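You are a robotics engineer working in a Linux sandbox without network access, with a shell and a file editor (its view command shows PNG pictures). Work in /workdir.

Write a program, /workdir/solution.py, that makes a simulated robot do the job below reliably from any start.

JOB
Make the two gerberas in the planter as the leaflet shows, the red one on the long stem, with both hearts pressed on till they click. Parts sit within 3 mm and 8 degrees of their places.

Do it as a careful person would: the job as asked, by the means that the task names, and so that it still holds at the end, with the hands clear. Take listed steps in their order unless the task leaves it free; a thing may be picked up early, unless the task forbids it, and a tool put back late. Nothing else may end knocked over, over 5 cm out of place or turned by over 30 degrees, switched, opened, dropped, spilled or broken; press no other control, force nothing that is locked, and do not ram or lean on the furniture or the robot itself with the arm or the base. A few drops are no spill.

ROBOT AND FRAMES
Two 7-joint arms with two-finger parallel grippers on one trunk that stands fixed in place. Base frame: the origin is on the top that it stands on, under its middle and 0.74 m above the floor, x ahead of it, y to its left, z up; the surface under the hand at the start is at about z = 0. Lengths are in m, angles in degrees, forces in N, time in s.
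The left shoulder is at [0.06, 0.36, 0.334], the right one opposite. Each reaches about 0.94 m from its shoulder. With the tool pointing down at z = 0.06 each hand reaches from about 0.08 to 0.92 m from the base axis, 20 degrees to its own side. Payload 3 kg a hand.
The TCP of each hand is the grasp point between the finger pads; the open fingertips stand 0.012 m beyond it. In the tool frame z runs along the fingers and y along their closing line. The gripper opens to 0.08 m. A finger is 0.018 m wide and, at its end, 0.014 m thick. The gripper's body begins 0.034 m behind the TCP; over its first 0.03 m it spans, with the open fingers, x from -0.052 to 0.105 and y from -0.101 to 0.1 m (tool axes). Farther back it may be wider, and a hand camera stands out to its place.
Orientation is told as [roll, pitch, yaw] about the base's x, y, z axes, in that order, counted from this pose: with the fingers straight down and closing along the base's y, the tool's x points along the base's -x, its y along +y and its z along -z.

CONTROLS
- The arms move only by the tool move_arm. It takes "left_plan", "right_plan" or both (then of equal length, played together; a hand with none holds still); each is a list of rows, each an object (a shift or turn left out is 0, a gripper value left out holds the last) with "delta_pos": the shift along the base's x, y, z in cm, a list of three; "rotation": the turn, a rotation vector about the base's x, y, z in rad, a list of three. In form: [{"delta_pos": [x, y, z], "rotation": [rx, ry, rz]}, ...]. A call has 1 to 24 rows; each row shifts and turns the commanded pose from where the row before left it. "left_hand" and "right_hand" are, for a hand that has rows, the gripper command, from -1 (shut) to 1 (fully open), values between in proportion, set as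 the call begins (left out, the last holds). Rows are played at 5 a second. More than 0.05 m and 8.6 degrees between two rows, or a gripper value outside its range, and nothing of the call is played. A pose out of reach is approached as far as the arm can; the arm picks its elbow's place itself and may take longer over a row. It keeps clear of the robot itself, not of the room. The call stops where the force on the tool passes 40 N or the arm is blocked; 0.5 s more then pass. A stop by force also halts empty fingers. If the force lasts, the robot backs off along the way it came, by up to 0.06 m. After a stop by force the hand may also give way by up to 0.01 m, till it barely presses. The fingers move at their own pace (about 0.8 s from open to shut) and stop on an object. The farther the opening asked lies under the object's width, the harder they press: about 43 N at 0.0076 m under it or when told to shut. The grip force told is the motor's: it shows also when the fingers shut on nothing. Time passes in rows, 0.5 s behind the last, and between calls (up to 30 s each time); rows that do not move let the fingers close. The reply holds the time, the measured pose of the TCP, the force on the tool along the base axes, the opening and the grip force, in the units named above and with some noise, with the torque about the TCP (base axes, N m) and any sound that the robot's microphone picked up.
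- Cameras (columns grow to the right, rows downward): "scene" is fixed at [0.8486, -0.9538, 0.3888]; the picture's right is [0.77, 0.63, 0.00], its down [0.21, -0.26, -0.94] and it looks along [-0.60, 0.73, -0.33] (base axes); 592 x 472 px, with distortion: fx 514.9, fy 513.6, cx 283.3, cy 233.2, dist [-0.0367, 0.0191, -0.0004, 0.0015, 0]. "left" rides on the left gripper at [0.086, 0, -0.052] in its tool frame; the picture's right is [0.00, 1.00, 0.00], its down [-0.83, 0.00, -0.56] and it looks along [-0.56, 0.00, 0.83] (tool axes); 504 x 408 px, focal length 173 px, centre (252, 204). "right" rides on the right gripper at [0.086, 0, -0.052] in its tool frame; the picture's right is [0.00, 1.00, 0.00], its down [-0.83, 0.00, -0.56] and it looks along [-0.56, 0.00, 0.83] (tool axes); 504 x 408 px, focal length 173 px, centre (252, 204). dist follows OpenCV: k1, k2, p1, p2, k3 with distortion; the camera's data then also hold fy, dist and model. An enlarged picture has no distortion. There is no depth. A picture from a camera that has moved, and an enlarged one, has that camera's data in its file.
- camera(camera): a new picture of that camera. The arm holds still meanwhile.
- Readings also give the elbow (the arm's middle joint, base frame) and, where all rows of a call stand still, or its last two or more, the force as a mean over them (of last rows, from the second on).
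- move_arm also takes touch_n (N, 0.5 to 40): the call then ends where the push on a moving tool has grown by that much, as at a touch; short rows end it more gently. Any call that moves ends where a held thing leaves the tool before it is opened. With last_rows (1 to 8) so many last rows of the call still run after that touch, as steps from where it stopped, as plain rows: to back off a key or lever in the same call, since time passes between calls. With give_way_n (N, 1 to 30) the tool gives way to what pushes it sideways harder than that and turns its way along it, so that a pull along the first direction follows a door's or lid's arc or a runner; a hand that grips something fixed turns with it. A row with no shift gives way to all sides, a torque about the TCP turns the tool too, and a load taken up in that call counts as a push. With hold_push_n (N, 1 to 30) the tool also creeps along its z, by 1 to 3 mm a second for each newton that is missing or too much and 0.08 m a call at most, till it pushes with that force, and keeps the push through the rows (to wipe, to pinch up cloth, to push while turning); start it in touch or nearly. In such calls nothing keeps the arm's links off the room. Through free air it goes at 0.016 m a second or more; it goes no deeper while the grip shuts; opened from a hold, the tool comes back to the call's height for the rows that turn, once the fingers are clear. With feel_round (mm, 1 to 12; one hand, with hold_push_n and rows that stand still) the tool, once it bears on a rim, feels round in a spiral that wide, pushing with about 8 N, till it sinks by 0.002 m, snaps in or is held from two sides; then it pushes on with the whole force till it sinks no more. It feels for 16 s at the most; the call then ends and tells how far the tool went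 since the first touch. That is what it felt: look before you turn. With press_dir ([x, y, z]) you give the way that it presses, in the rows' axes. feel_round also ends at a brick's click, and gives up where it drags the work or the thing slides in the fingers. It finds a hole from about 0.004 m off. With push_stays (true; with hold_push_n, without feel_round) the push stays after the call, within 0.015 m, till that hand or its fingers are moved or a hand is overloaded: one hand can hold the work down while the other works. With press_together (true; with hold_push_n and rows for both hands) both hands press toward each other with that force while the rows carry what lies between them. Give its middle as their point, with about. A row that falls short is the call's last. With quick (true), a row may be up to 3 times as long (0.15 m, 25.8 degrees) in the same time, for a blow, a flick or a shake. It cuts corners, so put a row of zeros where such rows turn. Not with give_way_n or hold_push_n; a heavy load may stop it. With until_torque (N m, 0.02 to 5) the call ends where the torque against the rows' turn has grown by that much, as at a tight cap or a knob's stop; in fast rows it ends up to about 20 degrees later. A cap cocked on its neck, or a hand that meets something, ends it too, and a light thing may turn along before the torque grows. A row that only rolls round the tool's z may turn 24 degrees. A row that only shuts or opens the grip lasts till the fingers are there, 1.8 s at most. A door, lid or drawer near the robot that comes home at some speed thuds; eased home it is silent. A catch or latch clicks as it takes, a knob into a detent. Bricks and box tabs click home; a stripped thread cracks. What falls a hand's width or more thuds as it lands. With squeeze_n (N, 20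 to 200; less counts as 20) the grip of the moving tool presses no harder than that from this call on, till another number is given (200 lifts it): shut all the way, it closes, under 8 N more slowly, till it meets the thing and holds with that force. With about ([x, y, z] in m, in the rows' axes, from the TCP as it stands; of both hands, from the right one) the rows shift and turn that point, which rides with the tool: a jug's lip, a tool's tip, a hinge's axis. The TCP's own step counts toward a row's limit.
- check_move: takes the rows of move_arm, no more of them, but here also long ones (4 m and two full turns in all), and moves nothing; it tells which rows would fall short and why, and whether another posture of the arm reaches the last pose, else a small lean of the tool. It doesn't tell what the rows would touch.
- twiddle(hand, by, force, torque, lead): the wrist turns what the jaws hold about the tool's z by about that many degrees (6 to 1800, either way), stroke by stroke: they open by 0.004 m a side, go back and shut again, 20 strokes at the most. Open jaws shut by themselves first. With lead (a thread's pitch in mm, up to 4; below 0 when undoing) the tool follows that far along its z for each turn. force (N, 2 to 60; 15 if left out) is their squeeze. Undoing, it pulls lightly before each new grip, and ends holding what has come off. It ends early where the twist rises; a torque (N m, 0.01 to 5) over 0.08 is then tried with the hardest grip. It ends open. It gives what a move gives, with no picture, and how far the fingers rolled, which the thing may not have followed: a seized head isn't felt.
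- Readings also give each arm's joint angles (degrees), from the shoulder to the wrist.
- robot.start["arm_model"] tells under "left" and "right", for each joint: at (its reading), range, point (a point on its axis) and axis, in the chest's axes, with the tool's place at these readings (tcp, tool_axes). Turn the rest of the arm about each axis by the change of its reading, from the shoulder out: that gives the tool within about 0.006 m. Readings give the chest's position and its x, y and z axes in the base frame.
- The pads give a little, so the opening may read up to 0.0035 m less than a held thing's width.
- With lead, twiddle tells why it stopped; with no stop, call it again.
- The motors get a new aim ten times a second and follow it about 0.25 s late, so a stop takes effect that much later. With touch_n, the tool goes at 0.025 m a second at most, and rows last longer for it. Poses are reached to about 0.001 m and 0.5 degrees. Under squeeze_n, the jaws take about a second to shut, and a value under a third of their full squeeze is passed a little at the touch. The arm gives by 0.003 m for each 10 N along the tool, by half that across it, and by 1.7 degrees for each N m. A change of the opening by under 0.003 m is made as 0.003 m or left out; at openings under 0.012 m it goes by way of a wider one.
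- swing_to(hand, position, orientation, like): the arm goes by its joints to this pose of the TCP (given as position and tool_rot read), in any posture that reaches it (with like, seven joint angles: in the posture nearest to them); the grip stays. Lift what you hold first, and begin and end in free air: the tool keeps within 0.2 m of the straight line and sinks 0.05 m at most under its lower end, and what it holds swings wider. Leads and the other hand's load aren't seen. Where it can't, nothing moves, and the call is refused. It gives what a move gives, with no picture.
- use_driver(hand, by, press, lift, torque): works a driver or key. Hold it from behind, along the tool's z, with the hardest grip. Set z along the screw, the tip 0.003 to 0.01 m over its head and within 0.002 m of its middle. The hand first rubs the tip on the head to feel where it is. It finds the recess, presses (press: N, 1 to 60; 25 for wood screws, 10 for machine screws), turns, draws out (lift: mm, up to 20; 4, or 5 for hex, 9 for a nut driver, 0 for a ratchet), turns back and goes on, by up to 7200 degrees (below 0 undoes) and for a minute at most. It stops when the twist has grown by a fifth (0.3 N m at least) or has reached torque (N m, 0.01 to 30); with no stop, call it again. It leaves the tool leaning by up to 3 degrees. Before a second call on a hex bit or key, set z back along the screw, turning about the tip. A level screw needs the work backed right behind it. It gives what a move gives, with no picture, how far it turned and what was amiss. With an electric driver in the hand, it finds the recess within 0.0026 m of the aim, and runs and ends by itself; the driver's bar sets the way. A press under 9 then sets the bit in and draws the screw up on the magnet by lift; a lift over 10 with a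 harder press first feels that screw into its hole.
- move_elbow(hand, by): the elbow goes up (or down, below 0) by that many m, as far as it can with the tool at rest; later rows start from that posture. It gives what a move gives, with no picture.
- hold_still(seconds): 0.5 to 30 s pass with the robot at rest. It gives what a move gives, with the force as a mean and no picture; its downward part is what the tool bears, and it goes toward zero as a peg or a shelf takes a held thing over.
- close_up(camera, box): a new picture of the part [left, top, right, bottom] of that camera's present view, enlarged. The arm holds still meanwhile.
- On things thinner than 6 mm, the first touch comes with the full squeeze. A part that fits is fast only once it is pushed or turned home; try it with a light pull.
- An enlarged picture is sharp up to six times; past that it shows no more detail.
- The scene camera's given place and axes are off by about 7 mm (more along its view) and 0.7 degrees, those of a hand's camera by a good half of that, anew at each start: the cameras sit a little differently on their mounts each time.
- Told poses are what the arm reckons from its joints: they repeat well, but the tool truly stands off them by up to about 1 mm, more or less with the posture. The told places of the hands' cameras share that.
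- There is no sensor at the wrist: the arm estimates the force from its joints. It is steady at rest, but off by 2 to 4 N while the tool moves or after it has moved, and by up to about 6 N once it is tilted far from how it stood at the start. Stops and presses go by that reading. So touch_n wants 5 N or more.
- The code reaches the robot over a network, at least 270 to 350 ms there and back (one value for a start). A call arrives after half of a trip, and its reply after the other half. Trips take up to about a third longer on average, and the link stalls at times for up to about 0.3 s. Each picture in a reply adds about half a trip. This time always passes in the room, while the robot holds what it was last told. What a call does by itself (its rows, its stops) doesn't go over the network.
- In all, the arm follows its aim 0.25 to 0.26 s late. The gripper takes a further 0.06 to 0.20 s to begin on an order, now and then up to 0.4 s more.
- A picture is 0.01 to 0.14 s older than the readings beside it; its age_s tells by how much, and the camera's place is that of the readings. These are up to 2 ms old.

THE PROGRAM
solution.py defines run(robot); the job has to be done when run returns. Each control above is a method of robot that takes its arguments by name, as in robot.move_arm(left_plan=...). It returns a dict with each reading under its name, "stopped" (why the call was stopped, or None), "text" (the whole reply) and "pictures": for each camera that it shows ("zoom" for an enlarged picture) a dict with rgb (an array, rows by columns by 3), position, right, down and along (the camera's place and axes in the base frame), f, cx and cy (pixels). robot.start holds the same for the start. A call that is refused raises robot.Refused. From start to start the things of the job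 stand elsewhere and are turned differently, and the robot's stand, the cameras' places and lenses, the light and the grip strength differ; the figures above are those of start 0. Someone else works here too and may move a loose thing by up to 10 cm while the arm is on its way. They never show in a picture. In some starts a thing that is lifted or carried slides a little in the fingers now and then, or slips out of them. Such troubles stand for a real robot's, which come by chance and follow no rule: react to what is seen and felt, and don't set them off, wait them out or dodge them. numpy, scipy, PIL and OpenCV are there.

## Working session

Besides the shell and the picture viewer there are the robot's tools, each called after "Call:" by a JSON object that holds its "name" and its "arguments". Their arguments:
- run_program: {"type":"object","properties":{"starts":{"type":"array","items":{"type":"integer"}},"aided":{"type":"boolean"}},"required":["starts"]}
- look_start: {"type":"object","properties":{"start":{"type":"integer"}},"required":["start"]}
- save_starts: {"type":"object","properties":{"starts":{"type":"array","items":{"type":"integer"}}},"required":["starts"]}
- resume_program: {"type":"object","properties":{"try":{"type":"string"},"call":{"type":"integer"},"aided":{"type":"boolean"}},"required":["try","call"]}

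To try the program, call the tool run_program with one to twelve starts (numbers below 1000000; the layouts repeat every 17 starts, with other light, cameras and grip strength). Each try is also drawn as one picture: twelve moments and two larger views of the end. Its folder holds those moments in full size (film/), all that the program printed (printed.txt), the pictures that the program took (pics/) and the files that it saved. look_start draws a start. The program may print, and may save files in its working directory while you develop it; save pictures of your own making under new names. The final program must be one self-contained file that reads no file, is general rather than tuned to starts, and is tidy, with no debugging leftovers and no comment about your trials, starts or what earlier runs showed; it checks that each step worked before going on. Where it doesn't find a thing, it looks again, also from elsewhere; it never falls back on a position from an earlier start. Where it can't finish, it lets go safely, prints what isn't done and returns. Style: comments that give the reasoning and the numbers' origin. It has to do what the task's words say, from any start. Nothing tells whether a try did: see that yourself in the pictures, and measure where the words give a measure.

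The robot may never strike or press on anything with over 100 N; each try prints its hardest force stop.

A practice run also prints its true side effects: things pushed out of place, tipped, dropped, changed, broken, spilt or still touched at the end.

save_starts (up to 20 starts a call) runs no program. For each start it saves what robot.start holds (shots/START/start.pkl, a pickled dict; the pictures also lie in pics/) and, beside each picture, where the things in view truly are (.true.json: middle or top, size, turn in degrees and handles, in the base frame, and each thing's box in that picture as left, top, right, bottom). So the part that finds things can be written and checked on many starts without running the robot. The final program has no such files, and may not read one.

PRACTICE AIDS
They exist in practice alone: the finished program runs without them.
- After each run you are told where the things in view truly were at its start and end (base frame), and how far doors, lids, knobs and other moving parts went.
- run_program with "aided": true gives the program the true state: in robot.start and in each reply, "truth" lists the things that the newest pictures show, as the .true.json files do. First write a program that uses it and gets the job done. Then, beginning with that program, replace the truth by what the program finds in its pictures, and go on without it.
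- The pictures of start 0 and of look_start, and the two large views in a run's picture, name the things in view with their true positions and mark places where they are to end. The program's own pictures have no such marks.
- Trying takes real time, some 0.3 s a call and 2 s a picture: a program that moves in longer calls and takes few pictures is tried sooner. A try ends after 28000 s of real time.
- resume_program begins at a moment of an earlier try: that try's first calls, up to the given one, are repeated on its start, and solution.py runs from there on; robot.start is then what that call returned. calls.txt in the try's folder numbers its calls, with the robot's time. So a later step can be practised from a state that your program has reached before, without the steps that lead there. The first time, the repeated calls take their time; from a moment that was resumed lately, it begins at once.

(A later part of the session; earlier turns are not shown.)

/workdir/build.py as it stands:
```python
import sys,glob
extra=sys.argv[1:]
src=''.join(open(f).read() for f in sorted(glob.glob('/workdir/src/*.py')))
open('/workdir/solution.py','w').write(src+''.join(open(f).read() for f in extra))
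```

```bash
cd /workdir && sed -n 125,344p src/b_plan.py; cat src/c_fit.py
```

```text
    return box[0] + corners * size @ turn(2, box[1]).T


class Room:
    """What stands on the table, as far as it is known."""

    def __init__(self):
        self.leaflet = None     # middle of its lower edge, the way to the wall, half its width
        self.planter = None     # middle of its top, yaw
        self.block = None
        self.parts = []
        self.floor = 0.0        # the height to keep above

    def without(self, parts):
        room = copy(self)
        room.parts = [part for part in self.parts if part not in parts]
        return room

    def leaflet_corners(self):
        middle, back, half = self.leaflet
        slope = LEAFLET_HEIGHT * (UP + back * np.tan(LEAFLET_LEAN))
        sideways = half * np.cross(UP, back)
        return np.array([middle + up * slope + side * sideways for up in (0.02, 1) for side in (-1, 1)])

    def to_leaflet(self, points):
        """Distance to the leaflet, its prop and the strip along the wall."""
        middle, back, half = self.leaflet
        p = points - middle
        face = p[..., 2] * np.sin(LEAFLET_LEAN) - p @ back * np.cos(LEAFLET_LEAN)
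        sheet = np.maximum.reduce([face, p[..., 2] - LEAFLET_HEIGHT, abs(p @ np.cross(UP, back)) - half]) - 0.004
        return np.minimum(sheet, np.maximum(STORE_FRONT - p @ back, p[..., 2] - STORE_HEIGHT))

    def to_wall(self, points):
        """Distance to the wall behind the leaflet, which may stand 7 degrees askew to it."""
        middle, back, _ = self.leaflet
        p = points - middle
        return LEAFLET_DEPTH - p @ back - 0.12 * abs(p @ np.cross(UP, back))

    def ground(self, places):
        """The height of the table, the planter or the block at these places."""
        return np.maximum.reduce([size[2] * (to_box(level(places), level(box[0]), turn(2, box[1]), size / 2) < 0)
                                  for box, size in ((self.planter, PLANTER), (self.block, BLOCK)) if box])

    def distance(self, points, skip=()):
        found = [to_mast(points), self.to_leaflet(points)]
        for box, size in ((self.planter, PLANTER), (self.block, BLOCK)):
            if box is not None and not any(box is other for other in skip):
                found.append(to_box(points, level(box[0]) + UP * size[2] / 2, turn(2, box[1]), size / 2))
        found += [part.distance(points) for part in self.parts if not any(part is other for other in skip)]
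        return np.minimum.reduce(found)


# ---------------------------------------------------------------- planning

AMPLE = 0.03            # a gap that covers swing_to's landing up to 5 degrees off the posture asked
SCANT = 0.002           # the least gap at a place that has been measured from close by
PLAY = 0.08             # joints keep this far (4.5 degrees) off their stops, lest the arm swing its elbow to help them
YAWS = np.radians(np.arange(0, 360, 5))

# axes: the ways that the tool may be turned. places and aside give, for such axes, the TCP places that
# must be and one that had better be clear; watched, a place that the camera should see in the end.
# scene: what gaps() has to know.
Route = namedtuple("Route", "axes places scene aside watched", defaults=(None, None))
Posture = namedtuple("Posture", "worth gap q axes")


def between_balls(points, radii, others, other_radii):
    """For each ball, the gap to the nearest of some other balls (leading dimensions broadcast)."""
    square = dot(points, points)[..., None] + dot(others, others)[..., None, :]
    square = square - 2 * points @ np.swapaxes(others, -1, -2)
    return (np.sqrt(np.maximum(square, 0)) - other_radii).min(-1) - radii


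def gaps(room, hand, q, load=(), skip=(), opening=None, other_q=None, low=False):
    """The least gap between an arm in postures q and everything else.

    Without other_q, only that of the other arm counts which can't be turned away.
    With low, the fingers and their load may come down to the table."""
    arm, other = hand.arm, hand.other.arm
    balls, radii, link = arm.balls(q, hand.opening if opening is None else opening, load)
    b, r, k = balls[..., link >= 2, :], radii[link >= 2], link[link >= 2]
    # The wall can't be nearer than the shoulders' own room for turning.
    slack = max(0.2 - min(room.to_wall(arm.shoulder), room.to_wall(other.shoulder)), 0)
    gap = np.minimum.reduce([room.distance(b, skip), room.to_wall(b) + slack,
                             to_plinth(b, arm.shoulder), to_plinth(b, other.shoulder)]) - r
    # The table's height is certain, and so is the hand's at the end of a route.
    height = b[..., 2] - room.floor - r
    gap = np.minimum(gap, np.where(low & (k >= 5), 3 * height - 2 * SCANT + (k >= 7), height))
    # The guard is no solid thing: within 7 mm it may refuse a move, beyond that it needs no margin to speak of.
    # It leaves the load alone.
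    guard = np.minimum(to_guard(b, arm.shoulder), to_guard(b, other.shoulder)) - r
    gap = np.minimum(gap, np.where((k >= 5) & (k <= 7), np.maximum(3 * (guard - 0.006), 0.5 * guard), 1))
    # Between the arms the guard wants some 13 mm.
    if other_q is None:
        gap = np.minimum(gap, to_rod(b, other.shoulder - 0.2 * UP, other.shoulder, 0.085) - r)
    else:
        gap = np.minimum(gap, between_balls(b, r, *other.balls(other_q, JAWS)[:2]) - 0.013)
    own = between_balls(b[..., k >= 4, :], r[k >= 4], balls[..., link <= 1, :], radii[link <= 1])
    # A folded forearm may lie close along the shoulder, as the joints alone decide that gap.
    own = np.where(k[k >= 4] == 4, 3 * own + 0.003, own)
    # The arm may shift its elbow a little as it sees fit, so the links round it need 1 cm more.
    return np.minimum((gap - 0.01 * (k <= 3)).min(-1), own.min(-1))


def postures(room, hand, route):
    """Postures for following a route, the best first."""
    steep = (route.axes[:, 2, 2] < -0.5).all()
    swivels = np.radians([0, -15, 15, -30, 30, -50, 50] if steep else np.arange(-180, 180, 20))
    axes, swivel = np.repeat(route.axes, len(swivels), 0), np.tile(swivels, len(route.axes))
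    places = np.array([np.broadcast_to(place, (len(axes), 3)) for place in route.places(axes)])
    q, free = hand.arm.solve(places[0], axes, swivel)
    ok = free > PLAY
    if not ok.any():
        return []
    q, axes, swivel, free = [q[ok]], axes[ok], swivel[ok], free[ok]
    for shift in np.diff(places[:, ok], axis=0):
        moved, play = hand.arm.track(q[-1], shift)
        q, free = q + [moved], np.minimum(free, play)
    q = np.array(q)
    gap = np.where(free > PLAY, np.minimum(gaps(room, hand, q, low=True, **route.scene).min(0), 0.06), -1)
    if route.watched:
        sight = np.linspace(route.watched(axes), places[-1, ok] + axes @ CAMERA, 20)
        gap[room.distance(sight, route.scene["skip"]).min(0) < 0] /= 4
    # Where this step has gone wrong before, and within some 25 degrees of that, the gap is trusted less.
    for place, turned in hand.shunned:
        alike = np.exp(-(np.linalg.norm(axes - turned, axis=(1, 2)) / 0.6) ** 2)
        gap *= 0.25 ** (alike * (np.linalg.norm(places[-1, ok] - place, axis=1) < 0.03))
    # With its elbow high, the arm has the most room.
    sag = abs(swivel) + 0.7 * abs(q[-1, :, 4]) if steep else 4 * (0.65 - hand.arm.frames(q[-1])[3][0][:, 2])
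    worth = (np.minimum(gap, AMPLE) + 0.1 * gap + 0.03 * np.minimum(free, 0.3)
             - 0.008 * sag - 0.0005 * abs(q[0, :, 6] - hand.q[6]))
    if route.aside:
        extra, free = hand.arm.track(q[0], route.aside(axes) - places[0, ok])
        worth += 0.4 * np.clip(gaps(room, hand, extra, low=True, **route.scene), 0, 0.02) * (free > PLAY)
    return [Posture(worth[i], gap[i], q[:, i], axes[i]) for i in np.argsort(-worth) if gap[i] > SCANT]


def high_stations(arm, rolls):
    """Postures with the tool pointing down from above the flowers, all round the shoulder."""
    stations = []
    for angle in np.radians(np.arange(-150, 151, 25)):
        ring = level(arm.shoulder) + np.array([r * heading(angle) + z * UP for r in (0.36, 0.52) for z in (0.3, 0.45)])
        solved, free = arm.solve(ring, tool_axes(angle), np.zeros(1))
        stations += [np.append(q[:6], q7) for q in solved[free > PLAY] for q7 in rolls]
    return np.array(stations)


def joint_path(room, hand, goal, **scene):
    """Postures that lead to the goal by straight moves of the joints, or None.

    The direct move is tried first; else the shortest way over stations: above both ends, high above
    the table, and with some joints moved sooner than others. Only the legs that the search asks for are checked."""
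    arm, start = hand.arm, hand.q
    scene = dict(scene, other_q=hand.other.q)
    stations = [start, goal]
    for q in (start, goal):
        tcp, axes = arm.frames(q)[6]
        ups = np.array([way * height for way in (UP, -axes[:, 2]) for height in (0.06, 0.13, 0.24)])
        for solved, free in (arm.solve(tcp + ups[:, None], axes, np.array([-0.5, 0, 0.5])),
                             arm.track(q + np.zeros((6, 1)), ups)):
            stations += list(solved[free > PLAY])
    uneven = start + (goal - start) * np.random.default_rng(0).random((60, 7))
    stations = np.vstack([stations, high_stations(arm, (start[6], goal[6])), uneven])
    own_gap = gaps(room, hand, stations, **scene)
    for margin in (AMPLE, 0.018, 0.008):
        keep = np.flatnonzero((own_gap > margin) | (np.arange(len(stations)) < 2))
        nodes, need = stations[keep], np.minimum(own_gap[keep] - 0.003, margin)
        cost = np.linalg.norm((nodes[:, None] - nodes) * [1, 1, 0.7, 0.7, 0.4, 0.4, 0.2], axis=-1) + 0.3
        checked = set()
        for _ in range(300):
            length, before = dijkstra(cost, indices=1, return_predecessors=True)
            if not np.isfinite(length[0]):
                break
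            way = [0]
            while way[-1] != 1:
                way.append(before[way[-1]])
            for i, j in zip(way, way[1:]):
                if (i, j) not in checked:
                    line = np.linspace(nodes[i], nodes[j], int(abs(nodes[i] - nodes[j]).max() / 0.04) + 2)
                    # A tight end excuses a tight gap only near itself.
                    travel = np.linspace(0, cost[i, j] - 0.3, len(line))
                    least = np.minimum(np.minimum(need[i] + 0.04 * travel, need[j] + 0.04 * travel[::-1]), margin)
                    if (gaps(room, hand, line, **scene) < least).any():
                        cost[i, j] = cost[j, i] = 0         # 0 means no leg
                        break
                    checked.add((i, j))
            else:
                return nodes[way[1:]]
    return None


def arms_apart(hand, q, theirs):
    """For each ball of an arm in postures q, its gap to the other arm in any of its postures."""
    others, other_radii, link = hand.other.arm.balls(theirs)
    others, other_radii = others[:, link >= 2].reshape(-1, 3), np.tile(other_radii[link >= 2], len(theirs))
    return between_balls(*hand.arm.balls(q, JAWS)[:2], others, other_radii)


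def in_its_sweep(hand, q):
    """Whether an arm in postures q is within 4 cm of where the other shoulder (0.13 m wide of its axis) turns."""
    balls, radii, _ = hand.arm.balls(q, JAWS)
    shoulder = hand.other.arm.shoulder
    return (to_rod(balls, shoulder - 0.05 * UP, shoulder + 0.1 * UP, 0.13) - radii).min(-1) < 0.04


def held_high(q1, q7=0.0):
    """The arm raised over its shoulder, with the tool pointing down from 0.76 m: above all the work."""
    return np.array([q1, -0.15, 0, 1.0, 0, np.pi - 0.85, q7])


def rest_postures(room, hand, keep_clear):
    """Postures in which an idle arm waits, best first, with their gaps to the other arm's postures.
    What matters most is that the wide shoulder turns its narrow side to the work."""
    q = np.array([held_high(q1) for q1 in np.radians(np.arange(-130, 131, 10))])
    free = gaps(room, hand, q, other_q=hand.other.q, opening=JAWS)
    each = arms_apart(hand, q, keep_clear)
    # The shoulder (the first 8 balls) can't get far away; the rest of the arm should.
    worth = (np.minimum(each.min(1), 0.05) + 0.2 * np.minimum(each[:, 8:].min(1), 0.15) + 0.3 * np.minimum(free, 0.05)
             - 0.004 * abs(q[:, 0] - hand.q[0]))
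    return [(q[i], each[i].min()) for i in np.argsort(-worth) if free[i] > 0.01]


# ---------------------------------------------------------------- measuring by outlines

class View:
    """A picture with its camera: the eye's place, and right, down and along as columns."""

    def __init__(self, picture, eye, axes):
        self.rgb = np.asarray(picture["rgb"])
        self.eye, self.axes = eye, axes
        # The camera's data count from the picture's corner; here a pixel's middle is a whole number.
        self.f, self.middle = picture["f"], np.array([picture["cx"], picture["cy"]], float) - 0.5
        self.size = np.array(self.rgb.shape[1::-1])
        self.edge_maps = {}

    def pixels(self, points):
        local = (points - self.eye) @ self.axes
        return local[..., :2] / np.maximum(local[..., 2:], 1e-3) * self.f + self.middle

    def rays(self, pixels):
        flat = (np.asarray(pixels, float) - self.middle) / self.f
        return unit(np.concatenate([flat, np.ones_like(flat[..., :1])], -1) @ self.axes.T)

    def at_height(self, pixels, z):
        rays = self.rays(pixels)
        return self.eye + rays * ((z - self.eye[2]) / np.minimum(rays[..., 2:], -1e-3))

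    def scale(self, point):
        """Pixels to the metre at a point, or amid several."""
        return self.f / max(np.mean((point - self.eye) @ self.axes[:, 2]), 0.02)

    def edges(self, blur):
        """Edge direction as cosine and sine of twice its angle, weighted by how the edge stands out
        from its surroundings. Light, shade and which side is the brighter then don't matter."""
        blur = round(max(blur, 1.0) * 2) / 2
        if blur not in self.edge_maps:
            image = cv2.GaussianBlur(np.log(self.rgb.astype(np.float32) + 20), (0, 0), blur)
            dx, dy = (cv2.Sobel(image, cv2.CV_32F, i, 1 - i) * (blur / 8) for i in (1, 0))
            xx, yy, xy = (dx * dx).sum(2), (dy * dy).sum(2), (dx * dy).sum(2)
            # Steps of under about 3 % are grain.
            usual = 0.5 * (xx + yy) + cv2.GaussianBlur(xx + yy, (0, 0), 2.5 * blur) + 0.012 ** 2
            self.edge_maps[blur] = np.dstack([xx - yy, 2 * xy]) / usual[..., None]
        return self.edge_maps[blur]


def looked_up(image, pixels):
    return map_coordinates(image, np.moveaxis(pixels, -1, 0)[::-1], order=1)


class Outline:
    """Edges of a round thing, with heights counted from a point on its axis.

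    arcs: (radius, height, from, to, weight), in degrees from the side that faces the camera;
    sides: (radius, height, radius, height, weight), the two flanks between two circles;
    rough: how far the true edges stray from these; leaning: whether the thing may stand askew."""

    def __init__(self, arcs, sides=(), rough=0.00015, leaning=False):
        self.arcs, self.sides, self.rough, self.leaning = list(arcs), list(sides), rough, leaning

    def drawn(self, view, point, axis):
        """Pixels along the edges, and their weighted normals in the form that View.edges has. Poses may be arrays."""
        toward = view.eye - point
        toward = toward - axis * dot(toward, axis)[..., None]
        frame = np.stack([unit(toward), np.cross(axis, unit(toward)), axis + 0 * toward], -2)
        points, tangents, weights = [], [], []
        for radius, height, first, last, weight in self.arcs:
            a = np.radians(np.arange(first + 5, last, 10))
            points.append(np.c_[radius * np.cos(a), radius * np.sin(a), height + 0 * a])
            tangents.append(np.c_[-np.sin(a), np.cos(a), 0 * a])
            weights.append(np.full(len(a), weight / len(a)))
        for r0, h0, r1, h1, weight in self.sides:
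            # Flanks show only where the camera stands to the side of the thing.
            cos = min(max(r0, r1) / max(np.linalg.norm(toward, axis=-1).mean(), 1e-6), 1.0)
            for sin in (-np.sqrt(1 - cos * cos), np.sqrt(1 - cos * cos)):
                a, b = np.array([r0 * cos, r0 * sin, h0]), np.array([r1 * cos, r1 * sin, h1])
                points.append(np.linspace(a, b, 10))
                tangents.append(np.tile(unit(b - a), (10, 1)))
                weights.append(np.full(10, weight / 20 * (cos < 0.7)))
        points, weights = point[..., None, :] + np.concatenate(points) @ frame, np.concatenate(weights)
        pixels = view.pixels(points)
        tx, ty = np.moveaxis(unit(view.pixels(points + 1e-4 * np.concatenate(tangents) @ frame) - pixels), -1, 0)
        return pixels, np.stack([ty * ty - tx * tx, -2 * tx * ty], -1) * (weights / weights.sum())[:, None]

    def match(self, view, point, axis, slack=0.0):
        """How well the picture bears the outline out there: about 0 for not at all, 1 for wholly."""
        pixels, normals = self.drawn(view, point, axis)
        edges = view.edges(max(self.rough, slack) * view.scale(point))
        return sum(dot(looked_up(edges[..., k], pixels), normals[..., k]) for k in (0, 1))

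    def search(self, view, point, axis, reach):
        """The best match within reach across the line of sight: the ray to it, and how good it is."""
        pixels, normals = self.drawn(view, point, axis)
        scale = view.scale(point)
        n = int(min(reach * scale, 200)) + 2
        edges = np.pad(view.edges(max(self.rough, 0.0003) * scale), ((n, n), (n, n), (0, 0)))
        score = np.zeros((2 * n + 1, 2 * n + 1), np.float32)
        for (u, v), normal in zip(np.round(pixels).astype(int), normals.astype(np.float32)):
            if 0 <= u < view.size[0] and 0 <= v < view.size[1]:
                score += edges[v:v + 2 * n + 1, u:u + 2 * n + 1] @ normal
        v, u = np.unravel_index(np.argmax(score), score.shape)
        return view.rays(view.pixels(point) + [u - n, v - n]), float(score[v, u])

    def polish(self, views, point, axis, shifts, leans=()):
        """The best match in all views near a pose, free along the given shifts and about the given
        axes of lean. Their lengths are the first steps, in m and rad."""
        shifts, leans = np.reshape(shifts, (-1, 3)), np.reshape(leans, (-1, 3))

        def pose(x):
            return point + x[:len(shifts)] @ shifts, unit(axis + np.cross(x[len(shifts):] @ leans, axis))

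        def misfit(x):
            lean = x[len(shifts):]
            return 0.001 * lean @ lean - np.mean([self.match(view, *pose(x)) for view in views])

        n = len(shifts) + len(leans)
        best = minimize(misfit, np.zeros(n), method="Nelder-Mead",
                        options=dict(initial_simplex=np.vstack([np.zeros(n), np.eye(n)]), xatol=0.03, fatol=1e-3))
        return (*pose(best.x), -best.fun)

    def sight(self, view, point, axis, reach):
        """The ray to the thing's reference point, to a fraction of a pixel, and the match."""
        ray, _ = self.search(view, point, axis, reach)
        point = view.eye + ray * ((point - view.eye) @ axis / (ray @ axis))
        leans = 0.005 * across(axis) if self.leaning else ()
        point, _, match = self.polish([view], point, axis, 0.0002 * across(axis), leans)
        return unit(point - view.eye), match


def meeting_point(eyes, rays, height, doubt):
    """The point nearest to some rays (each good to 0.2 mm), at a height known within the doubt."""
    rows = [np.eye(3) - np.outer(ray, ray) for ray in rays]
    a = np.vstack(rows + [UP * 0.0002 / doubt])
    b = np.concatenate([row @ eye for row, eye in zip(rows, eyes)] + [[height * 0.0002 / doubt]])
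    point = np.linalg.lstsq(a, b, rcond=None)[0]
    return point, max(np.linalg.norm(row @ (point - eye)) for row, eye in zip(rows, eyes))


# Outlines, with radii and heights as fitted to enlarged pictures. Hub: 19 mm wide, a 6.4 mm hole and
# 0.5 mm chamfers. Heart: a fluted drum under a prickly dome. Socket: a brass funnel.
HUB_OUTLINE = Outline([(0.0095, -0.0005, -110, 110, 0.7), (0.009, 0, 0, 360, 0.7), (0.0032, -0.0005, 0, 360, 1),
                       (0.0037, 0, 110, 250, 0.2), (0.0095, -0.009, -70, 70, 0.2)])
HEART_OUTLINE = Outline([(0.014, -0.014, -90, 90, 1), (0.0133, -0.003, 100, 260, 0.6)],
                        [(0.014, -0.013, 0.014, -0.007, 0.3)], rough=0.0007)
SOCKET_OUTLINE = Outline([(0.0079, -0.0003, 0, 360, 1), (0.0058, 0, 0, 360, 0.5), (0.0043, -0.0018, 0, 360, 1)])


def pin_outline(rings=0):
    """A stem's tip and pin, with its collar or the topmost of so many rings."""
    bare = PIN - rings * SEPAL.height
    below = (0.009 if rings else 0.0085, -bare, -140, 140, 1)
    return Outline([(0.0018, 0, 0, 360, 0.6), (0.003, -0.0018, 110, 250, 0.4), below],
                   [(0.003, 0.001 - bare, 0.003, -0.0018, 0.4 + 15 * bare)], leaning=True)


def stem_outline(kind):
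    """A whole stem from its tip, with the shaft and the chamfered foot."""
    pin, foot = pin_outline(), -kind.height
    return Outline(pin.arcs + [(0.004, foot + 0.0017, -90, 90, 0.7), (0.0032, foot, -60, 60, 0.3)],
                   pin.sides + [(0.004, foot + 0.002, 0.004, foot + 0.03, 1), (0.004, foot + 0.03, 0.004, -0.06, 0.7)])


def outline_of(kind):
    return pin_outline() if kind in STEMS else HEART_OUTLINE if kind is HEART else HUB_OUTLINE
```

```bash
cd /workdir && cat src/e_find.py src/e_find_z.py
```

```text
# ---------------------------------------------------------------- finding things from high above

CELL = 0.002
GRID = np.moveaxis(np.mgrid[-0.2:0.95:CELL, -0.9:0.9:CELL, 0:1], 0, -1)[:, :, 0]      # all the table within reach
FELT = np.array([0.194, 0.054])             # the planter's green top, inside its frame
SOCKET_PITCH, HOLE_PITCH = 0.116, 0.1       # of the planter and of the block
FALL = 0.5                                  # a part may drop 0.2 m before the hand halts, and bounce 0.3 m farther


def features(view):
    """Rays to a picture's SIFT features, and their descriptors."""
    grey = cv2.cvtColor(view.rgb, cv2.COLOR_RGB2GRAY)
    size = 1000 / view.size[0]
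    grey = cv2.resize(grey, None, fx=size, fy=size, interpolation=cv2.INTER_AREA if size < 1 else cv2.INTER_CUBIC)
    spots, descriptors = cv2.SIFT_create(3000).detectAndCompute(grey, None)
    return view.rays((np.reshape([spot.pt for spot in spots], (-1, 2)) + 0.5) / size - 0.5), descriptors


def stereo(one, two):
    """The places of features that two views share."""
    (a, ours), (b, theirs), base = features(one), features(two), two.eye - one.eye
    if min(len(a), len(b)) < 2:
        return np.zeros((0, 3))
    # Partners lie in one plane with both eyes, up to the cameras' errors of about 1.5 degrees.
    possible = (abs(unit(np.cross(a, base)) @ b.T) < 0.025).astype(np.uint8)
    pairs = [best[0] for best in cv2.BFMatcher().knnMatch(ours, theirs, 2, mask=possible)
             if len(best) == 2 and best[0].distance < 0.7 * best[1].distance]
    a, b = a[[pair.queryIdx for pair in pairs]], b[[pair.trainIdx for pair in pairs]]
    cos = dot(a, b)
    depth = (a @ base - cos * (b @ base)) / np.maximum(1 - cos * cos, 1e-6)
    return (one.eye + a * depth[:, None])[(depth > 0) & (cos < 0.996)]


def find_leaflet(pairs):
    """The leaflet, from pairs of views: most features lie on its print, in a plane of known lean."""
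    points = np.vstack([stereo(*pair) for pair in pairs])
    points = points[(points[:, 2] > 0.015) & (points[:, 2] < LEAFLET_HEIGHT + 0.01) & (apart(points, 0) < 1.2)]
    if len(points) < 40:
        return None
    setback = points[:, 2] * np.tan(LEAFLET_LEAN)

    def off(x):
        return points @ heading(x[0]) - setback - x[1]

    guess = max(((yaw, offset) for yaw in np.radians(np.arange(-120, 121, 3)) for offset in np.arange(0.1, 1, 0.008)),
                key=lambda x: (abs(off(x)) < 0.008).sum())
    yaw, offset = least_squares(off, guess, loss="cauchy", f_scale=0.004).x
    back = heading(yaw)
    along = points[abs(off((yaw, offset))) < 0.012] @ np.cross(UP, back)
    along = max((along[abs(along - middle) < LEAFLET_WIDTH / 2] for middle in along), key=len, default=along)
    if len(along) < 40:
        return None
    first, last = np.percentile(along, [1, 99])
    # Where the print hasn't all been seen, the rest of it may lie to either side.
    half = LEAFLET_WIDTH - 0.01 - (last - first) / 2
    return back * offset + np.cross(UP, back) * (first + last) / 2, back, half


def work_area(room, points):
    """Whether table places lie within the arms' reach and before the strip along the wall."""
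    middle, back, _ = room.leaflet
    return ((points - middle) @ back < STORE_FRONT + 0.02) & (apart(points, 0) < 0.92)


class Chart:
    """A view with its colours counted from the table's own, which takes out the light's cast."""

    def __init__(self, view, room):
        self.view = view
        self.free = work_area(room, GRID)
        # The leaflet has flowers and hearts printed on it.
        self.cover(room.leaflet_corners())
        table = GRID[::3, ::3][(self.free & (GRID[..., 0] > 0) & (apart(GRID, 0) < 0.7))[::3, ::3]]
        table = np.log(self.sample(table[None])[0] + 10.0)
        # In any light the table is paler than the kit's wood and petals, which may fill most of a close view.
        table = table[(table.min(1) > np.log(30)) & (np.ptp(table, axis=1) < 0.42)]
        self.white = np.median(table, axis=0) if len(table) > 5 else np.full(3, np.log(200.0))

    def sample(self, points):
        pixels = self.view.pixels(points).astype(np.float32)
        return cv2.remap(self.view.rgb, pixels[..., 0], pixels[..., 1], cv2.INTER_LINEAR)

    def shows(self, colour, points=None):
        """Where a two-dimensional array of places, or else the picture, has a colour. The limits lie midway
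        between the things' logarithms of red over green, green over blue and brightness (given in brackets)."""
        rgb = self.view.rgb if points is None else self.sample(points)
        r, g, b = np.moveaxis(np.log(rgb + np.float32(10)) - self.white, -1, 0)
        warm, yellow, bright = r - g, g - b, np.maximum(r, g)
        tests = {"red": [warm > 0.55],                                                          # (1.0, -0.1, 0)
                 "yellow": [yellow > 0.7, warm > -0.05, warm < 0.55, bright > -0.4],            # (0.2, 1.1, 0.1)
                 "green": [warm < -0.12, yellow > 0.03],                                        # (-0.3, 0.3, -0.5)
                 "brown": [warm > 0.05, warm < 0.55, yellow > 0, bright < -0.35],               # (0.2, 0.2, -0.7)
                 "wood": [warm > 0.1, warm < 0.4, yellow > 0.08, yellow < 0.4, bright > -0.6],  # (0.2, 0.2, -0.15)
                 "table": [abs(warm) < 0.1, abs(yellow) < 0.15, bright > -0.45]}
        return np.logical_and.reduce(tests[colour])

    def cover(self, corners):
        """Leave out what lies behind a convex thing with these corners."""
        flat = self.view.at_height(self.view.pixels(corners), 0.005)
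        cells = np.clip((flat - GRID[0, 0])[:, 1::-1] / CELL, -9999, 9999).round().astype(np.int32)
        self.free = cv2.fillConvexPoly(self.free.astype(np.uint8), cv2.convexHull(cells), 0) > 0

    def strange(self, colour, room):
        """A picture that is 1 where a colour shows, but only 0.5 where something known may account for it."""
        planter, felt = box_corners(room.planter, PLANTER + 0.004), box_corners(room.planter, np.append(FELT, 0))
        known = [] if colour == "red" else [(planter[1::2], 0.5)] if colour == "green" else [(planter, 0.5), (felt, 1)]
        known += [(part.corners(), 0.5) for part in room.parts if colour in (part.kind.colour, "brown")]
        if colour == "brown" and room.block:
            known.append((box_corners(room.block, BLOCK + [0.016, 0.016, 0.004]), 0.5))
        weight = np.ones(self.view.rgb.shape[:2], np.float32)
        for corners, value in known + [(room.leaflet_corners(), 0.5)]:
            pixels = np.clip(self.view.pixels(corners), -9999, 9999).astype(np.int32)
            cv2.fillConvexPoly(weight, cv2.convexHull(pixels), value)
        # The heart's golden prickles leave small holes in its brown.
        return weight * cv2.morphologyEx(self.shows(colour).astype(np.uint8), cv2.MORPH_CLOSE, np.ones((5, 5)))

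    def mask(self, colour, height):
        """Where the plane at a height shows a colour, but for what is covered."""
        points = GRID + height * UP
        eye = self.view.eye
        behind = ((eye + (points - eye) * (eye[2] - 0.005) / (eye[2] - height) - GRID[0, 0]) / CELL).astype(np.float32)
        free = cv2.remap(self.free.astype(np.uint8), behind[..., 1], behind[..., 0], cv2.INTER_NEAREST)
        return self.shows(colour, points) * free.astype(np.float32)

    def discs(self, kind, height):
        """(score, place) for the blobs of a kind's size and colour, with none of that colour round them."""
        radius = np.hypot(*np.mgrid[-30:31, -30:31]) * CELL - kind.radius
        score = contrast(self.mask(kind.colour, height), radius < -0.002, (radius > 0.003) & (radius < 0.012))
        # A sepal ring's leaves fill two thirds of their circle.
        score /= 0.65 if kind is SEPAL else 1
        found = []
        while score.max() > 0.6:
            place = GRID.reshape(-1, 3)[score.argmax()]
            # Things on the floor beyond the table's edge have no table round them.
            round_it = place + (kind.radius + 0.015) * circle(24)[None]
            if height > 0.05 or self.shows("table", round_it).mean() > 0.4:
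                found.append((score.max(), place))
            score[apart(GRID, place) < kind.radius + 0.01] = 0
        return found

    def oblong(self, colour, height, size, known):
        """Score, middle and yaw of the best rectangle of a colour.
        A half hidden one fits in many places, so the known place, if any, has a head start."""
        mask, best = self.mask(colour, height), (0, GRID[0, 0], known[1] if known else 0)
        offsets = np.moveaxis(np.mgrid[-56:57, -56:57], 0, -1) * CELL
        for step, count in ((10, 9), (1.5, 4)):
            for yaw in best[2] + np.radians(step) * np.arange(-count, count + 1):
                over = (abs(offsets @ turn(2, yaw)[:2, :2]) - size / 2).max(-1)
                score = contrast(mask, over < 0, (over > 0.002) & (over < 0.012))
                if known and abs(np.sin(yaw - known[1])) < 0.04:
                    score += 0.08 * (apart(GRID, known[0]) < 0.004)
                best = max(best, (score.max(), GRID.reshape(-1, 3)[score.argmax()], yaw), key=lambda option: option[0])
        return best

    def stem(self, kind, feet):
        """For stems standing at these places: how green their length is, and how bare beyond their ends."""
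        def green(heights):
            return self.shows("green", feet[:, None] + heights[:, None] * UP).mean(1)

        beyond = np.r_[np.linspace(0, 0.018, 6), kind.height + np.linspace(0.012, 0.035, 8)]
        return green(np.linspace(BLOCK[2] + 0.005, kind.height, 30)) - 0.5 * green(beyond)


def contrast(mask, inside, outside):
    return cv2.filter2D(mask, -1, inside / inside.sum() - outside / outside.sum(), borderType=cv2.BORDER_CONSTANT)


def find_box(charts, colour, height, size, known):
    """Middle and yaw of a box from the views that show it about as well as the best one, or None."""
    found = sorted((chart.oblong(colour, height, size, known) for chart in charts), key=lambda option: -option[0])
    score, middle, _ = found[0]
    found = [option for option in found if option[0] > score - 0.1 and apart(option[1], middle) < 0.025]
    if score < 0.5:
        return None
    _, middles, yaws = map(np.array, zip(*found))
    # A box is the same after half a turn, so twice its yaw is averaged.
    return middles.mean(0), np.angle(np.exp(2j * yaws).sum()) / 2


def find_stems(charts, block, kinds):
    """Stems of these kinds in the block's two holes, as far as they show."""
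    near = np.mgrid[-0.014:0.0141:0.001, -0.014:0.0141:0.001, 0:1].reshape(3, -1).T
    found = {}
    for side in (-1, 1):
        feet = level(block[0]) + side * HOLE_PITCH / 2 * heading(block[1]) + near
        for kind in kinds:
            # Each view may be off by a few millimetres, so each finds its own best place.
            scores = [chart.stem(kind, feet) - 8 * apart(near, 0) for chart in charts]
            weights = np.array([max(score.max(), 0.01) ** 4 for score in scores])
            foot = np.average([feet[score.argmax()] for score in scores], axis=0, weights=weights)
            found[side, kind] = np.mean([score.max() for score in scores]), Part(kind, foot + kind.height * UP)
    options = [[found[key] for key in zip(sides, kinds)] for sides in ((-1, 1), (1, -1))]
    return [part for score, part in max(options, key=lambda option: sum(score for score, _ in option)) if score > 0.3]


def find_discs(charts, kind, count, foot=0.0):
    """The best so many rings or hearts of a kind that lie at a height."""
    widest = foot + (0.007 if kind is HEART else 0.003)
    sightings = sorted((disc for chart in charts for disc in chart.discs(kind, widest)), key=lambda disc: -disc[0])
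    parts = []
    while sightings and len(parts) < count:
        score, place = sightings[0]
        same = [p for s, p in sightings if s > score - 0.1 and apart(p, place) < 0.025]
        parts.append(Part(kind, np.mean(same, axis=0) + (foot + kind.height) * UP))
        sightings = [(s, p) for s, p in sightings if apart(p, place) > 0.025]
    return parts


# ---------------------------------------------------------------- parts that lie anyhow

# A part as it looks from one of its ends (way: 1 from the top, -1 from the foot), with heights counted from that end.
# edges: what shows there; inner and outer: just within and without its silhouette;
# skin: points of its patterned surface.
Figure = namedtuple("Figure", "way edges inner outer skin")


def dish(inner, outer, height, sag=0.0):
    """Points spread over a ring, which sinks by the sag towards its rim."""
    k = np.arange(160)
    radius = np.sqrt(inner ** 2 + (outer ** 2 - inner ** 2) * k / 160)
    return np.c_[radius * np.cos(2.4 * k), radius * np.sin(2.4 * k), height - sag * (radius / outer) ** 2]


def figures(kind):
    """How a part looks from either end; radii and heights as for the outlines above."""
    if kind in STEMS:
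        def rod(more):
            flanks = [(0.003, 0, 0.003, -PIN, 1), (0.0085, -PIN, 0.004, -0.056, 1),
                      (0.004, -0.06, 0.004, -kind.height, 2)]
            return Outline([(0.001, end, 0, 360, 0.4) for end in (1.5 * more, -kind.height - 1.5 * more)],
                           [(r0 + more, h0, r1 + more, h1, weight) for r0, h0, r1, h1, weight in flanks])

        edges = Outline([], stem_outline(kind).sides + [(0.0085, -PIN - 0.002, 0.004, -0.056, 0.5)])
        return [Figure(1, edges, rod(-0.002), rod(0.002), None)]
    if kind is HEART:
        def drum(more, upper, lower):
            radius = 0.014 + more
            return Outline([(radius, upper, 90, 270, 1), (radius, lower, -90, 90, 1)],
                           [(radius, upper, radius, lower, 0.4)])

        foot = Outline([(0.0138, 0, 90, 270, 0.6), (0.014, -0.01, -90, 90, 0.4), (0.003, -0.001, 0, 360, 1)],
                       rough=0.0005)
        dome = dish(0, 0.012, 0, 0.003)
        return [Figure(1, HEART_OUTLINE, drum(-0.003, -0.004, -0.012), drum(0.003, -0.002, -0.014), dome),
                Figure(-1, foot, drum(-0.003, -0.002, -0.01), drum(0.003, 0, -0.012), dish(0, 0.007, 0))]
    foot = Outline([(0.0094, 0, 0, 360, 1), (0.0032, -0.0012, 0, 360, 1), (0.0044, 0, 0, 360, 0.3)])
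    return [Figure(way, edges, Outline([(r, height, 0, 360, 1) for r in (kind.radius - 0.007, kind.radius / 2)]),
                   Outline([(kind.radius + 0.002, height, 0, 360, 1)]), dish(0.012, kind.radius - 0.003, height))
            for way, edges, height in ((1, HUB_OUTLINE, -0.0085), (-1, foot, -0.002))]


class Search:
    """The search for one part in close views from several sides."""

    def __init__(self, views, kind, room):
        self.views, self.kind, self.room = views, kind, room
        self.colours = [Chart(view, room).strange(kind.colour, room) for view in views]
        self.greys = [np.log(view.rgb.mean(2, dtype=np.float32) + 20) for view in views]

    def score(self, figure, middle, axis, slack):
        """How well the views bear out poses that are right within the slack.

        Colour and edges give up to 1 each, and the views' agreement on the pattern up to 0.5;
        so it takes more than one of them to get well over 1."""
        kind, inner, outer, shape, patterns = self.kind, 0, 0, 0, []
        end = middle + axis * kind.height / 2
        for view, colour, grey in zip(self.views, self.colours, self.greys):
            def blurred(image, blur):
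                return cv2.GaussianBlur(image, (0, 0), blur * view.scale(middle))

            def coloured(outline):
                pixels, normals = outline.drawn(view, end, axis)
                return dot(looked_up(colour, pixels), np.linalg.norm(normals, axis=-1))

            colour = blurred(colour, max(slack, 0.0007))
            inner, outer = inner + coloured(figure.inner), outer + coloured(figure.outer)
            shape += figure.edges.match(view, end, axis, slack / 2)
            if kind not in STEMS:
                first = unit(np.cross(axis, heading(1)))
                skin = view.pixels(end[:, None] + figure.skin @ np.stack([first, np.cross(axis, first), axis], -2))
                pattern = blurred(grey, max(slack / 2, 0.0005)) - blurred(grey, max(2 * slack, 0.002))
                patterns.append(unit(np.tanh(10 * looked_up(pattern, skin))))
        shape += 0.5 * sum(dot(a, b) for a, b in zip(patterns, patterns[1:] + patterns[:1]))
        # Any printed or round thing has a pattern and edges, so they count only where the colour is right.
        score = inner - outer + shape * np.minimum(2 * inner / len(self.views), 1)
        # It can't reach into the table, nor be in the place of another part.
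        sunk = np.maximum(self.half_height(axis) - middle[:, 2] - 0.004, 0)
        taken = np.any([np.linalg.norm(middle - part.middle(), axis=1) < (0.016 if part.kind is HEART else 0.007)
                        for part in self.room.parts], axis=0)
        return score / len(self.views) - 40 * sunk - taken

    def half_height(self, axis):
        return self.kind.height / 2 * abs(axis[..., 2]) + 0.9 * self.kind.radius * apart(axis, 0)

    def evolve(self, figure, place, reach):
        """Breed poses from a scatter round a place, looking ever more sharply. Half of them begin lying flat."""
        rng, kind = np.random.default_rng(0), self.kind
        count = 30000 if kind in STEMS else 5000        # a thin thing is the more easily missed
        middle, propped = level(place + rng.uniform(-reach, reach, (count, 3))), rng.integers(2, size=count)
        if kind in STEMS:
            lean = np.pi / 2 + propped * rng.normal(0, 0.3, count)
        else:
            lean = propped * rng.uniform(0, np.pi / 2, count)
        axis = (turn(2, rng.uniform(0, 2 * np.pi, count)) @ turn(1, lean))[..., 2]
        ground = place[2] if place[2] > PLANTER[2] + 0.03 else self.room.ground(middle)
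        middle[:, 2] = ground + self.half_height(axis) + propped * rng.uniform(-0.005, 0.01, count)
        for slack in np.geomspace(0.004, 0.00015, 16):
            scores = self.score(figure, middle, axis, slack)
            best = np.argsort(-scores)[:40]
            steps = rng.normal(0, slack, (2, 12, 40, 3)) * np.linspace(0, 1.5, 12)[:, None, None]
            middle = np.vstack(middle[best] + steps[0])
            axis = unit(np.vstack(axis[best] + steps[1] / max(kind.radius, kind.height / 2)))
            if kind in STEMS:
                axis[40:80] *= -1       # it is nearly alike from both ends
        return scores.max(), middle[0], axis[0] * figure.way

    def best(self, place, reach):
        """The score and the pose of what is most like the part within reach of a place."""
        score, middle, axis = max((self.evolve(figure, place, reach) for figure in figures(self.kind)),
                                  key=lambda found: found[0])
        half, ground = self.kind.height / 2, self.room.ground(middle)
        # The height tells more surely than the lean that it lies flat.
        if abs(axis[2]) > 0.96 and middle[2] < ground + half + 0.002:
            axis, middle[2] = UP * np.sign(axis[2]), middle[2] if ground else half
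        return score, Part(self.kind, middle + half * axis, axis)


def hiding_places(charts, kind, room, near):
    """Where to look for a missing part, the likeliest first: where views from above show its colour
    unaccounted for; then on and round the planter, whose colours and flowers may hide it."""
    found = []
    for chart in charts:
        strange = (chart.strange(kind.colour, room) == 1).astype(np.uint8)
        strange = cv2.morphologyEx(strange, cv2.MORPH_OPEN, np.ones((3, 3)))
        _, _, sizes, pixels = cv2.connectedComponentsWithStats(strange)
        for size, pixel in zip(sizes[1:, cv2.CC_STAT_AREA], pixels[1:]):
            ray = np.linspace(chart.view.at_height(pixel, 0.2), chart.view.at_height(pixel, 0.01), 60)
            # A sixth of a heart has 1 square centimetre, a large ring 65.
            if 0.0001 < size / chart.view.scale(ray[-1]) ** 2 < 0.009 and work_area(room, ray[-1]):
                found.append(ray[np.argmax(np.append(room.distance(ray[:-1]) < 0.006, True))])
    found = [place for place in found if apart(place, near) < FALL]

    def doubt(place):
        # The part itself lies near the hand, and shows in most views.
        return apart(place, near) / 0.2 - 3 * sum(apart(np.array(found), place) < 0.03) / len(charts)

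    places = []
    for place in sorted(found, key=doubt):
        if len(places) < 4 and all(apart(place, other) > 0.04 for other in places):
            places.append(place)
    middle, yaw = room.planter
    round_it = [middle + turn(2, yaw) @ [x, y, -0.03 * bool(y)] for y in (0, 0.07, -0.07) for x in (-0.08, 0, 0.08)]
    heads = [part.point for part in room.parts if part.kind is SEPAL and part.point[2] > 0.1]
    return places[:2] + sorted(places[2:] + round_it + heads + [level(near)], key=lambda place: apart(place, near))
```

```bash
cd /workdir && python3 build.py && cp -r src src_bak12 && python3 -m pyflakes solution.py 2>&1 | head; grep -n "open(\|pickle\|truth\|note(" solution.py | head; wc -l solution.py; ls start0/pics; ls runs/050_start203/pics | head -20
```

```text
python3.13: No module named pyflakes
2391 solution.py
000_left.json
000_left.png
000_right.json
000_right.png
000_scene.json
000_scene.png
000_left.json
000_left.png
000_right.json
000_right.png
000_scene.json
000_scene.png
002_left.json
002_left.png
004_right.json
004_right.png
011_left.json
011_left.png
012_zoom.json
012_zoom.png
013_zoom.json
013_zoom.png
014_zoom.json
014_zoom.png
015_zoom.json
015_zoom.png
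```

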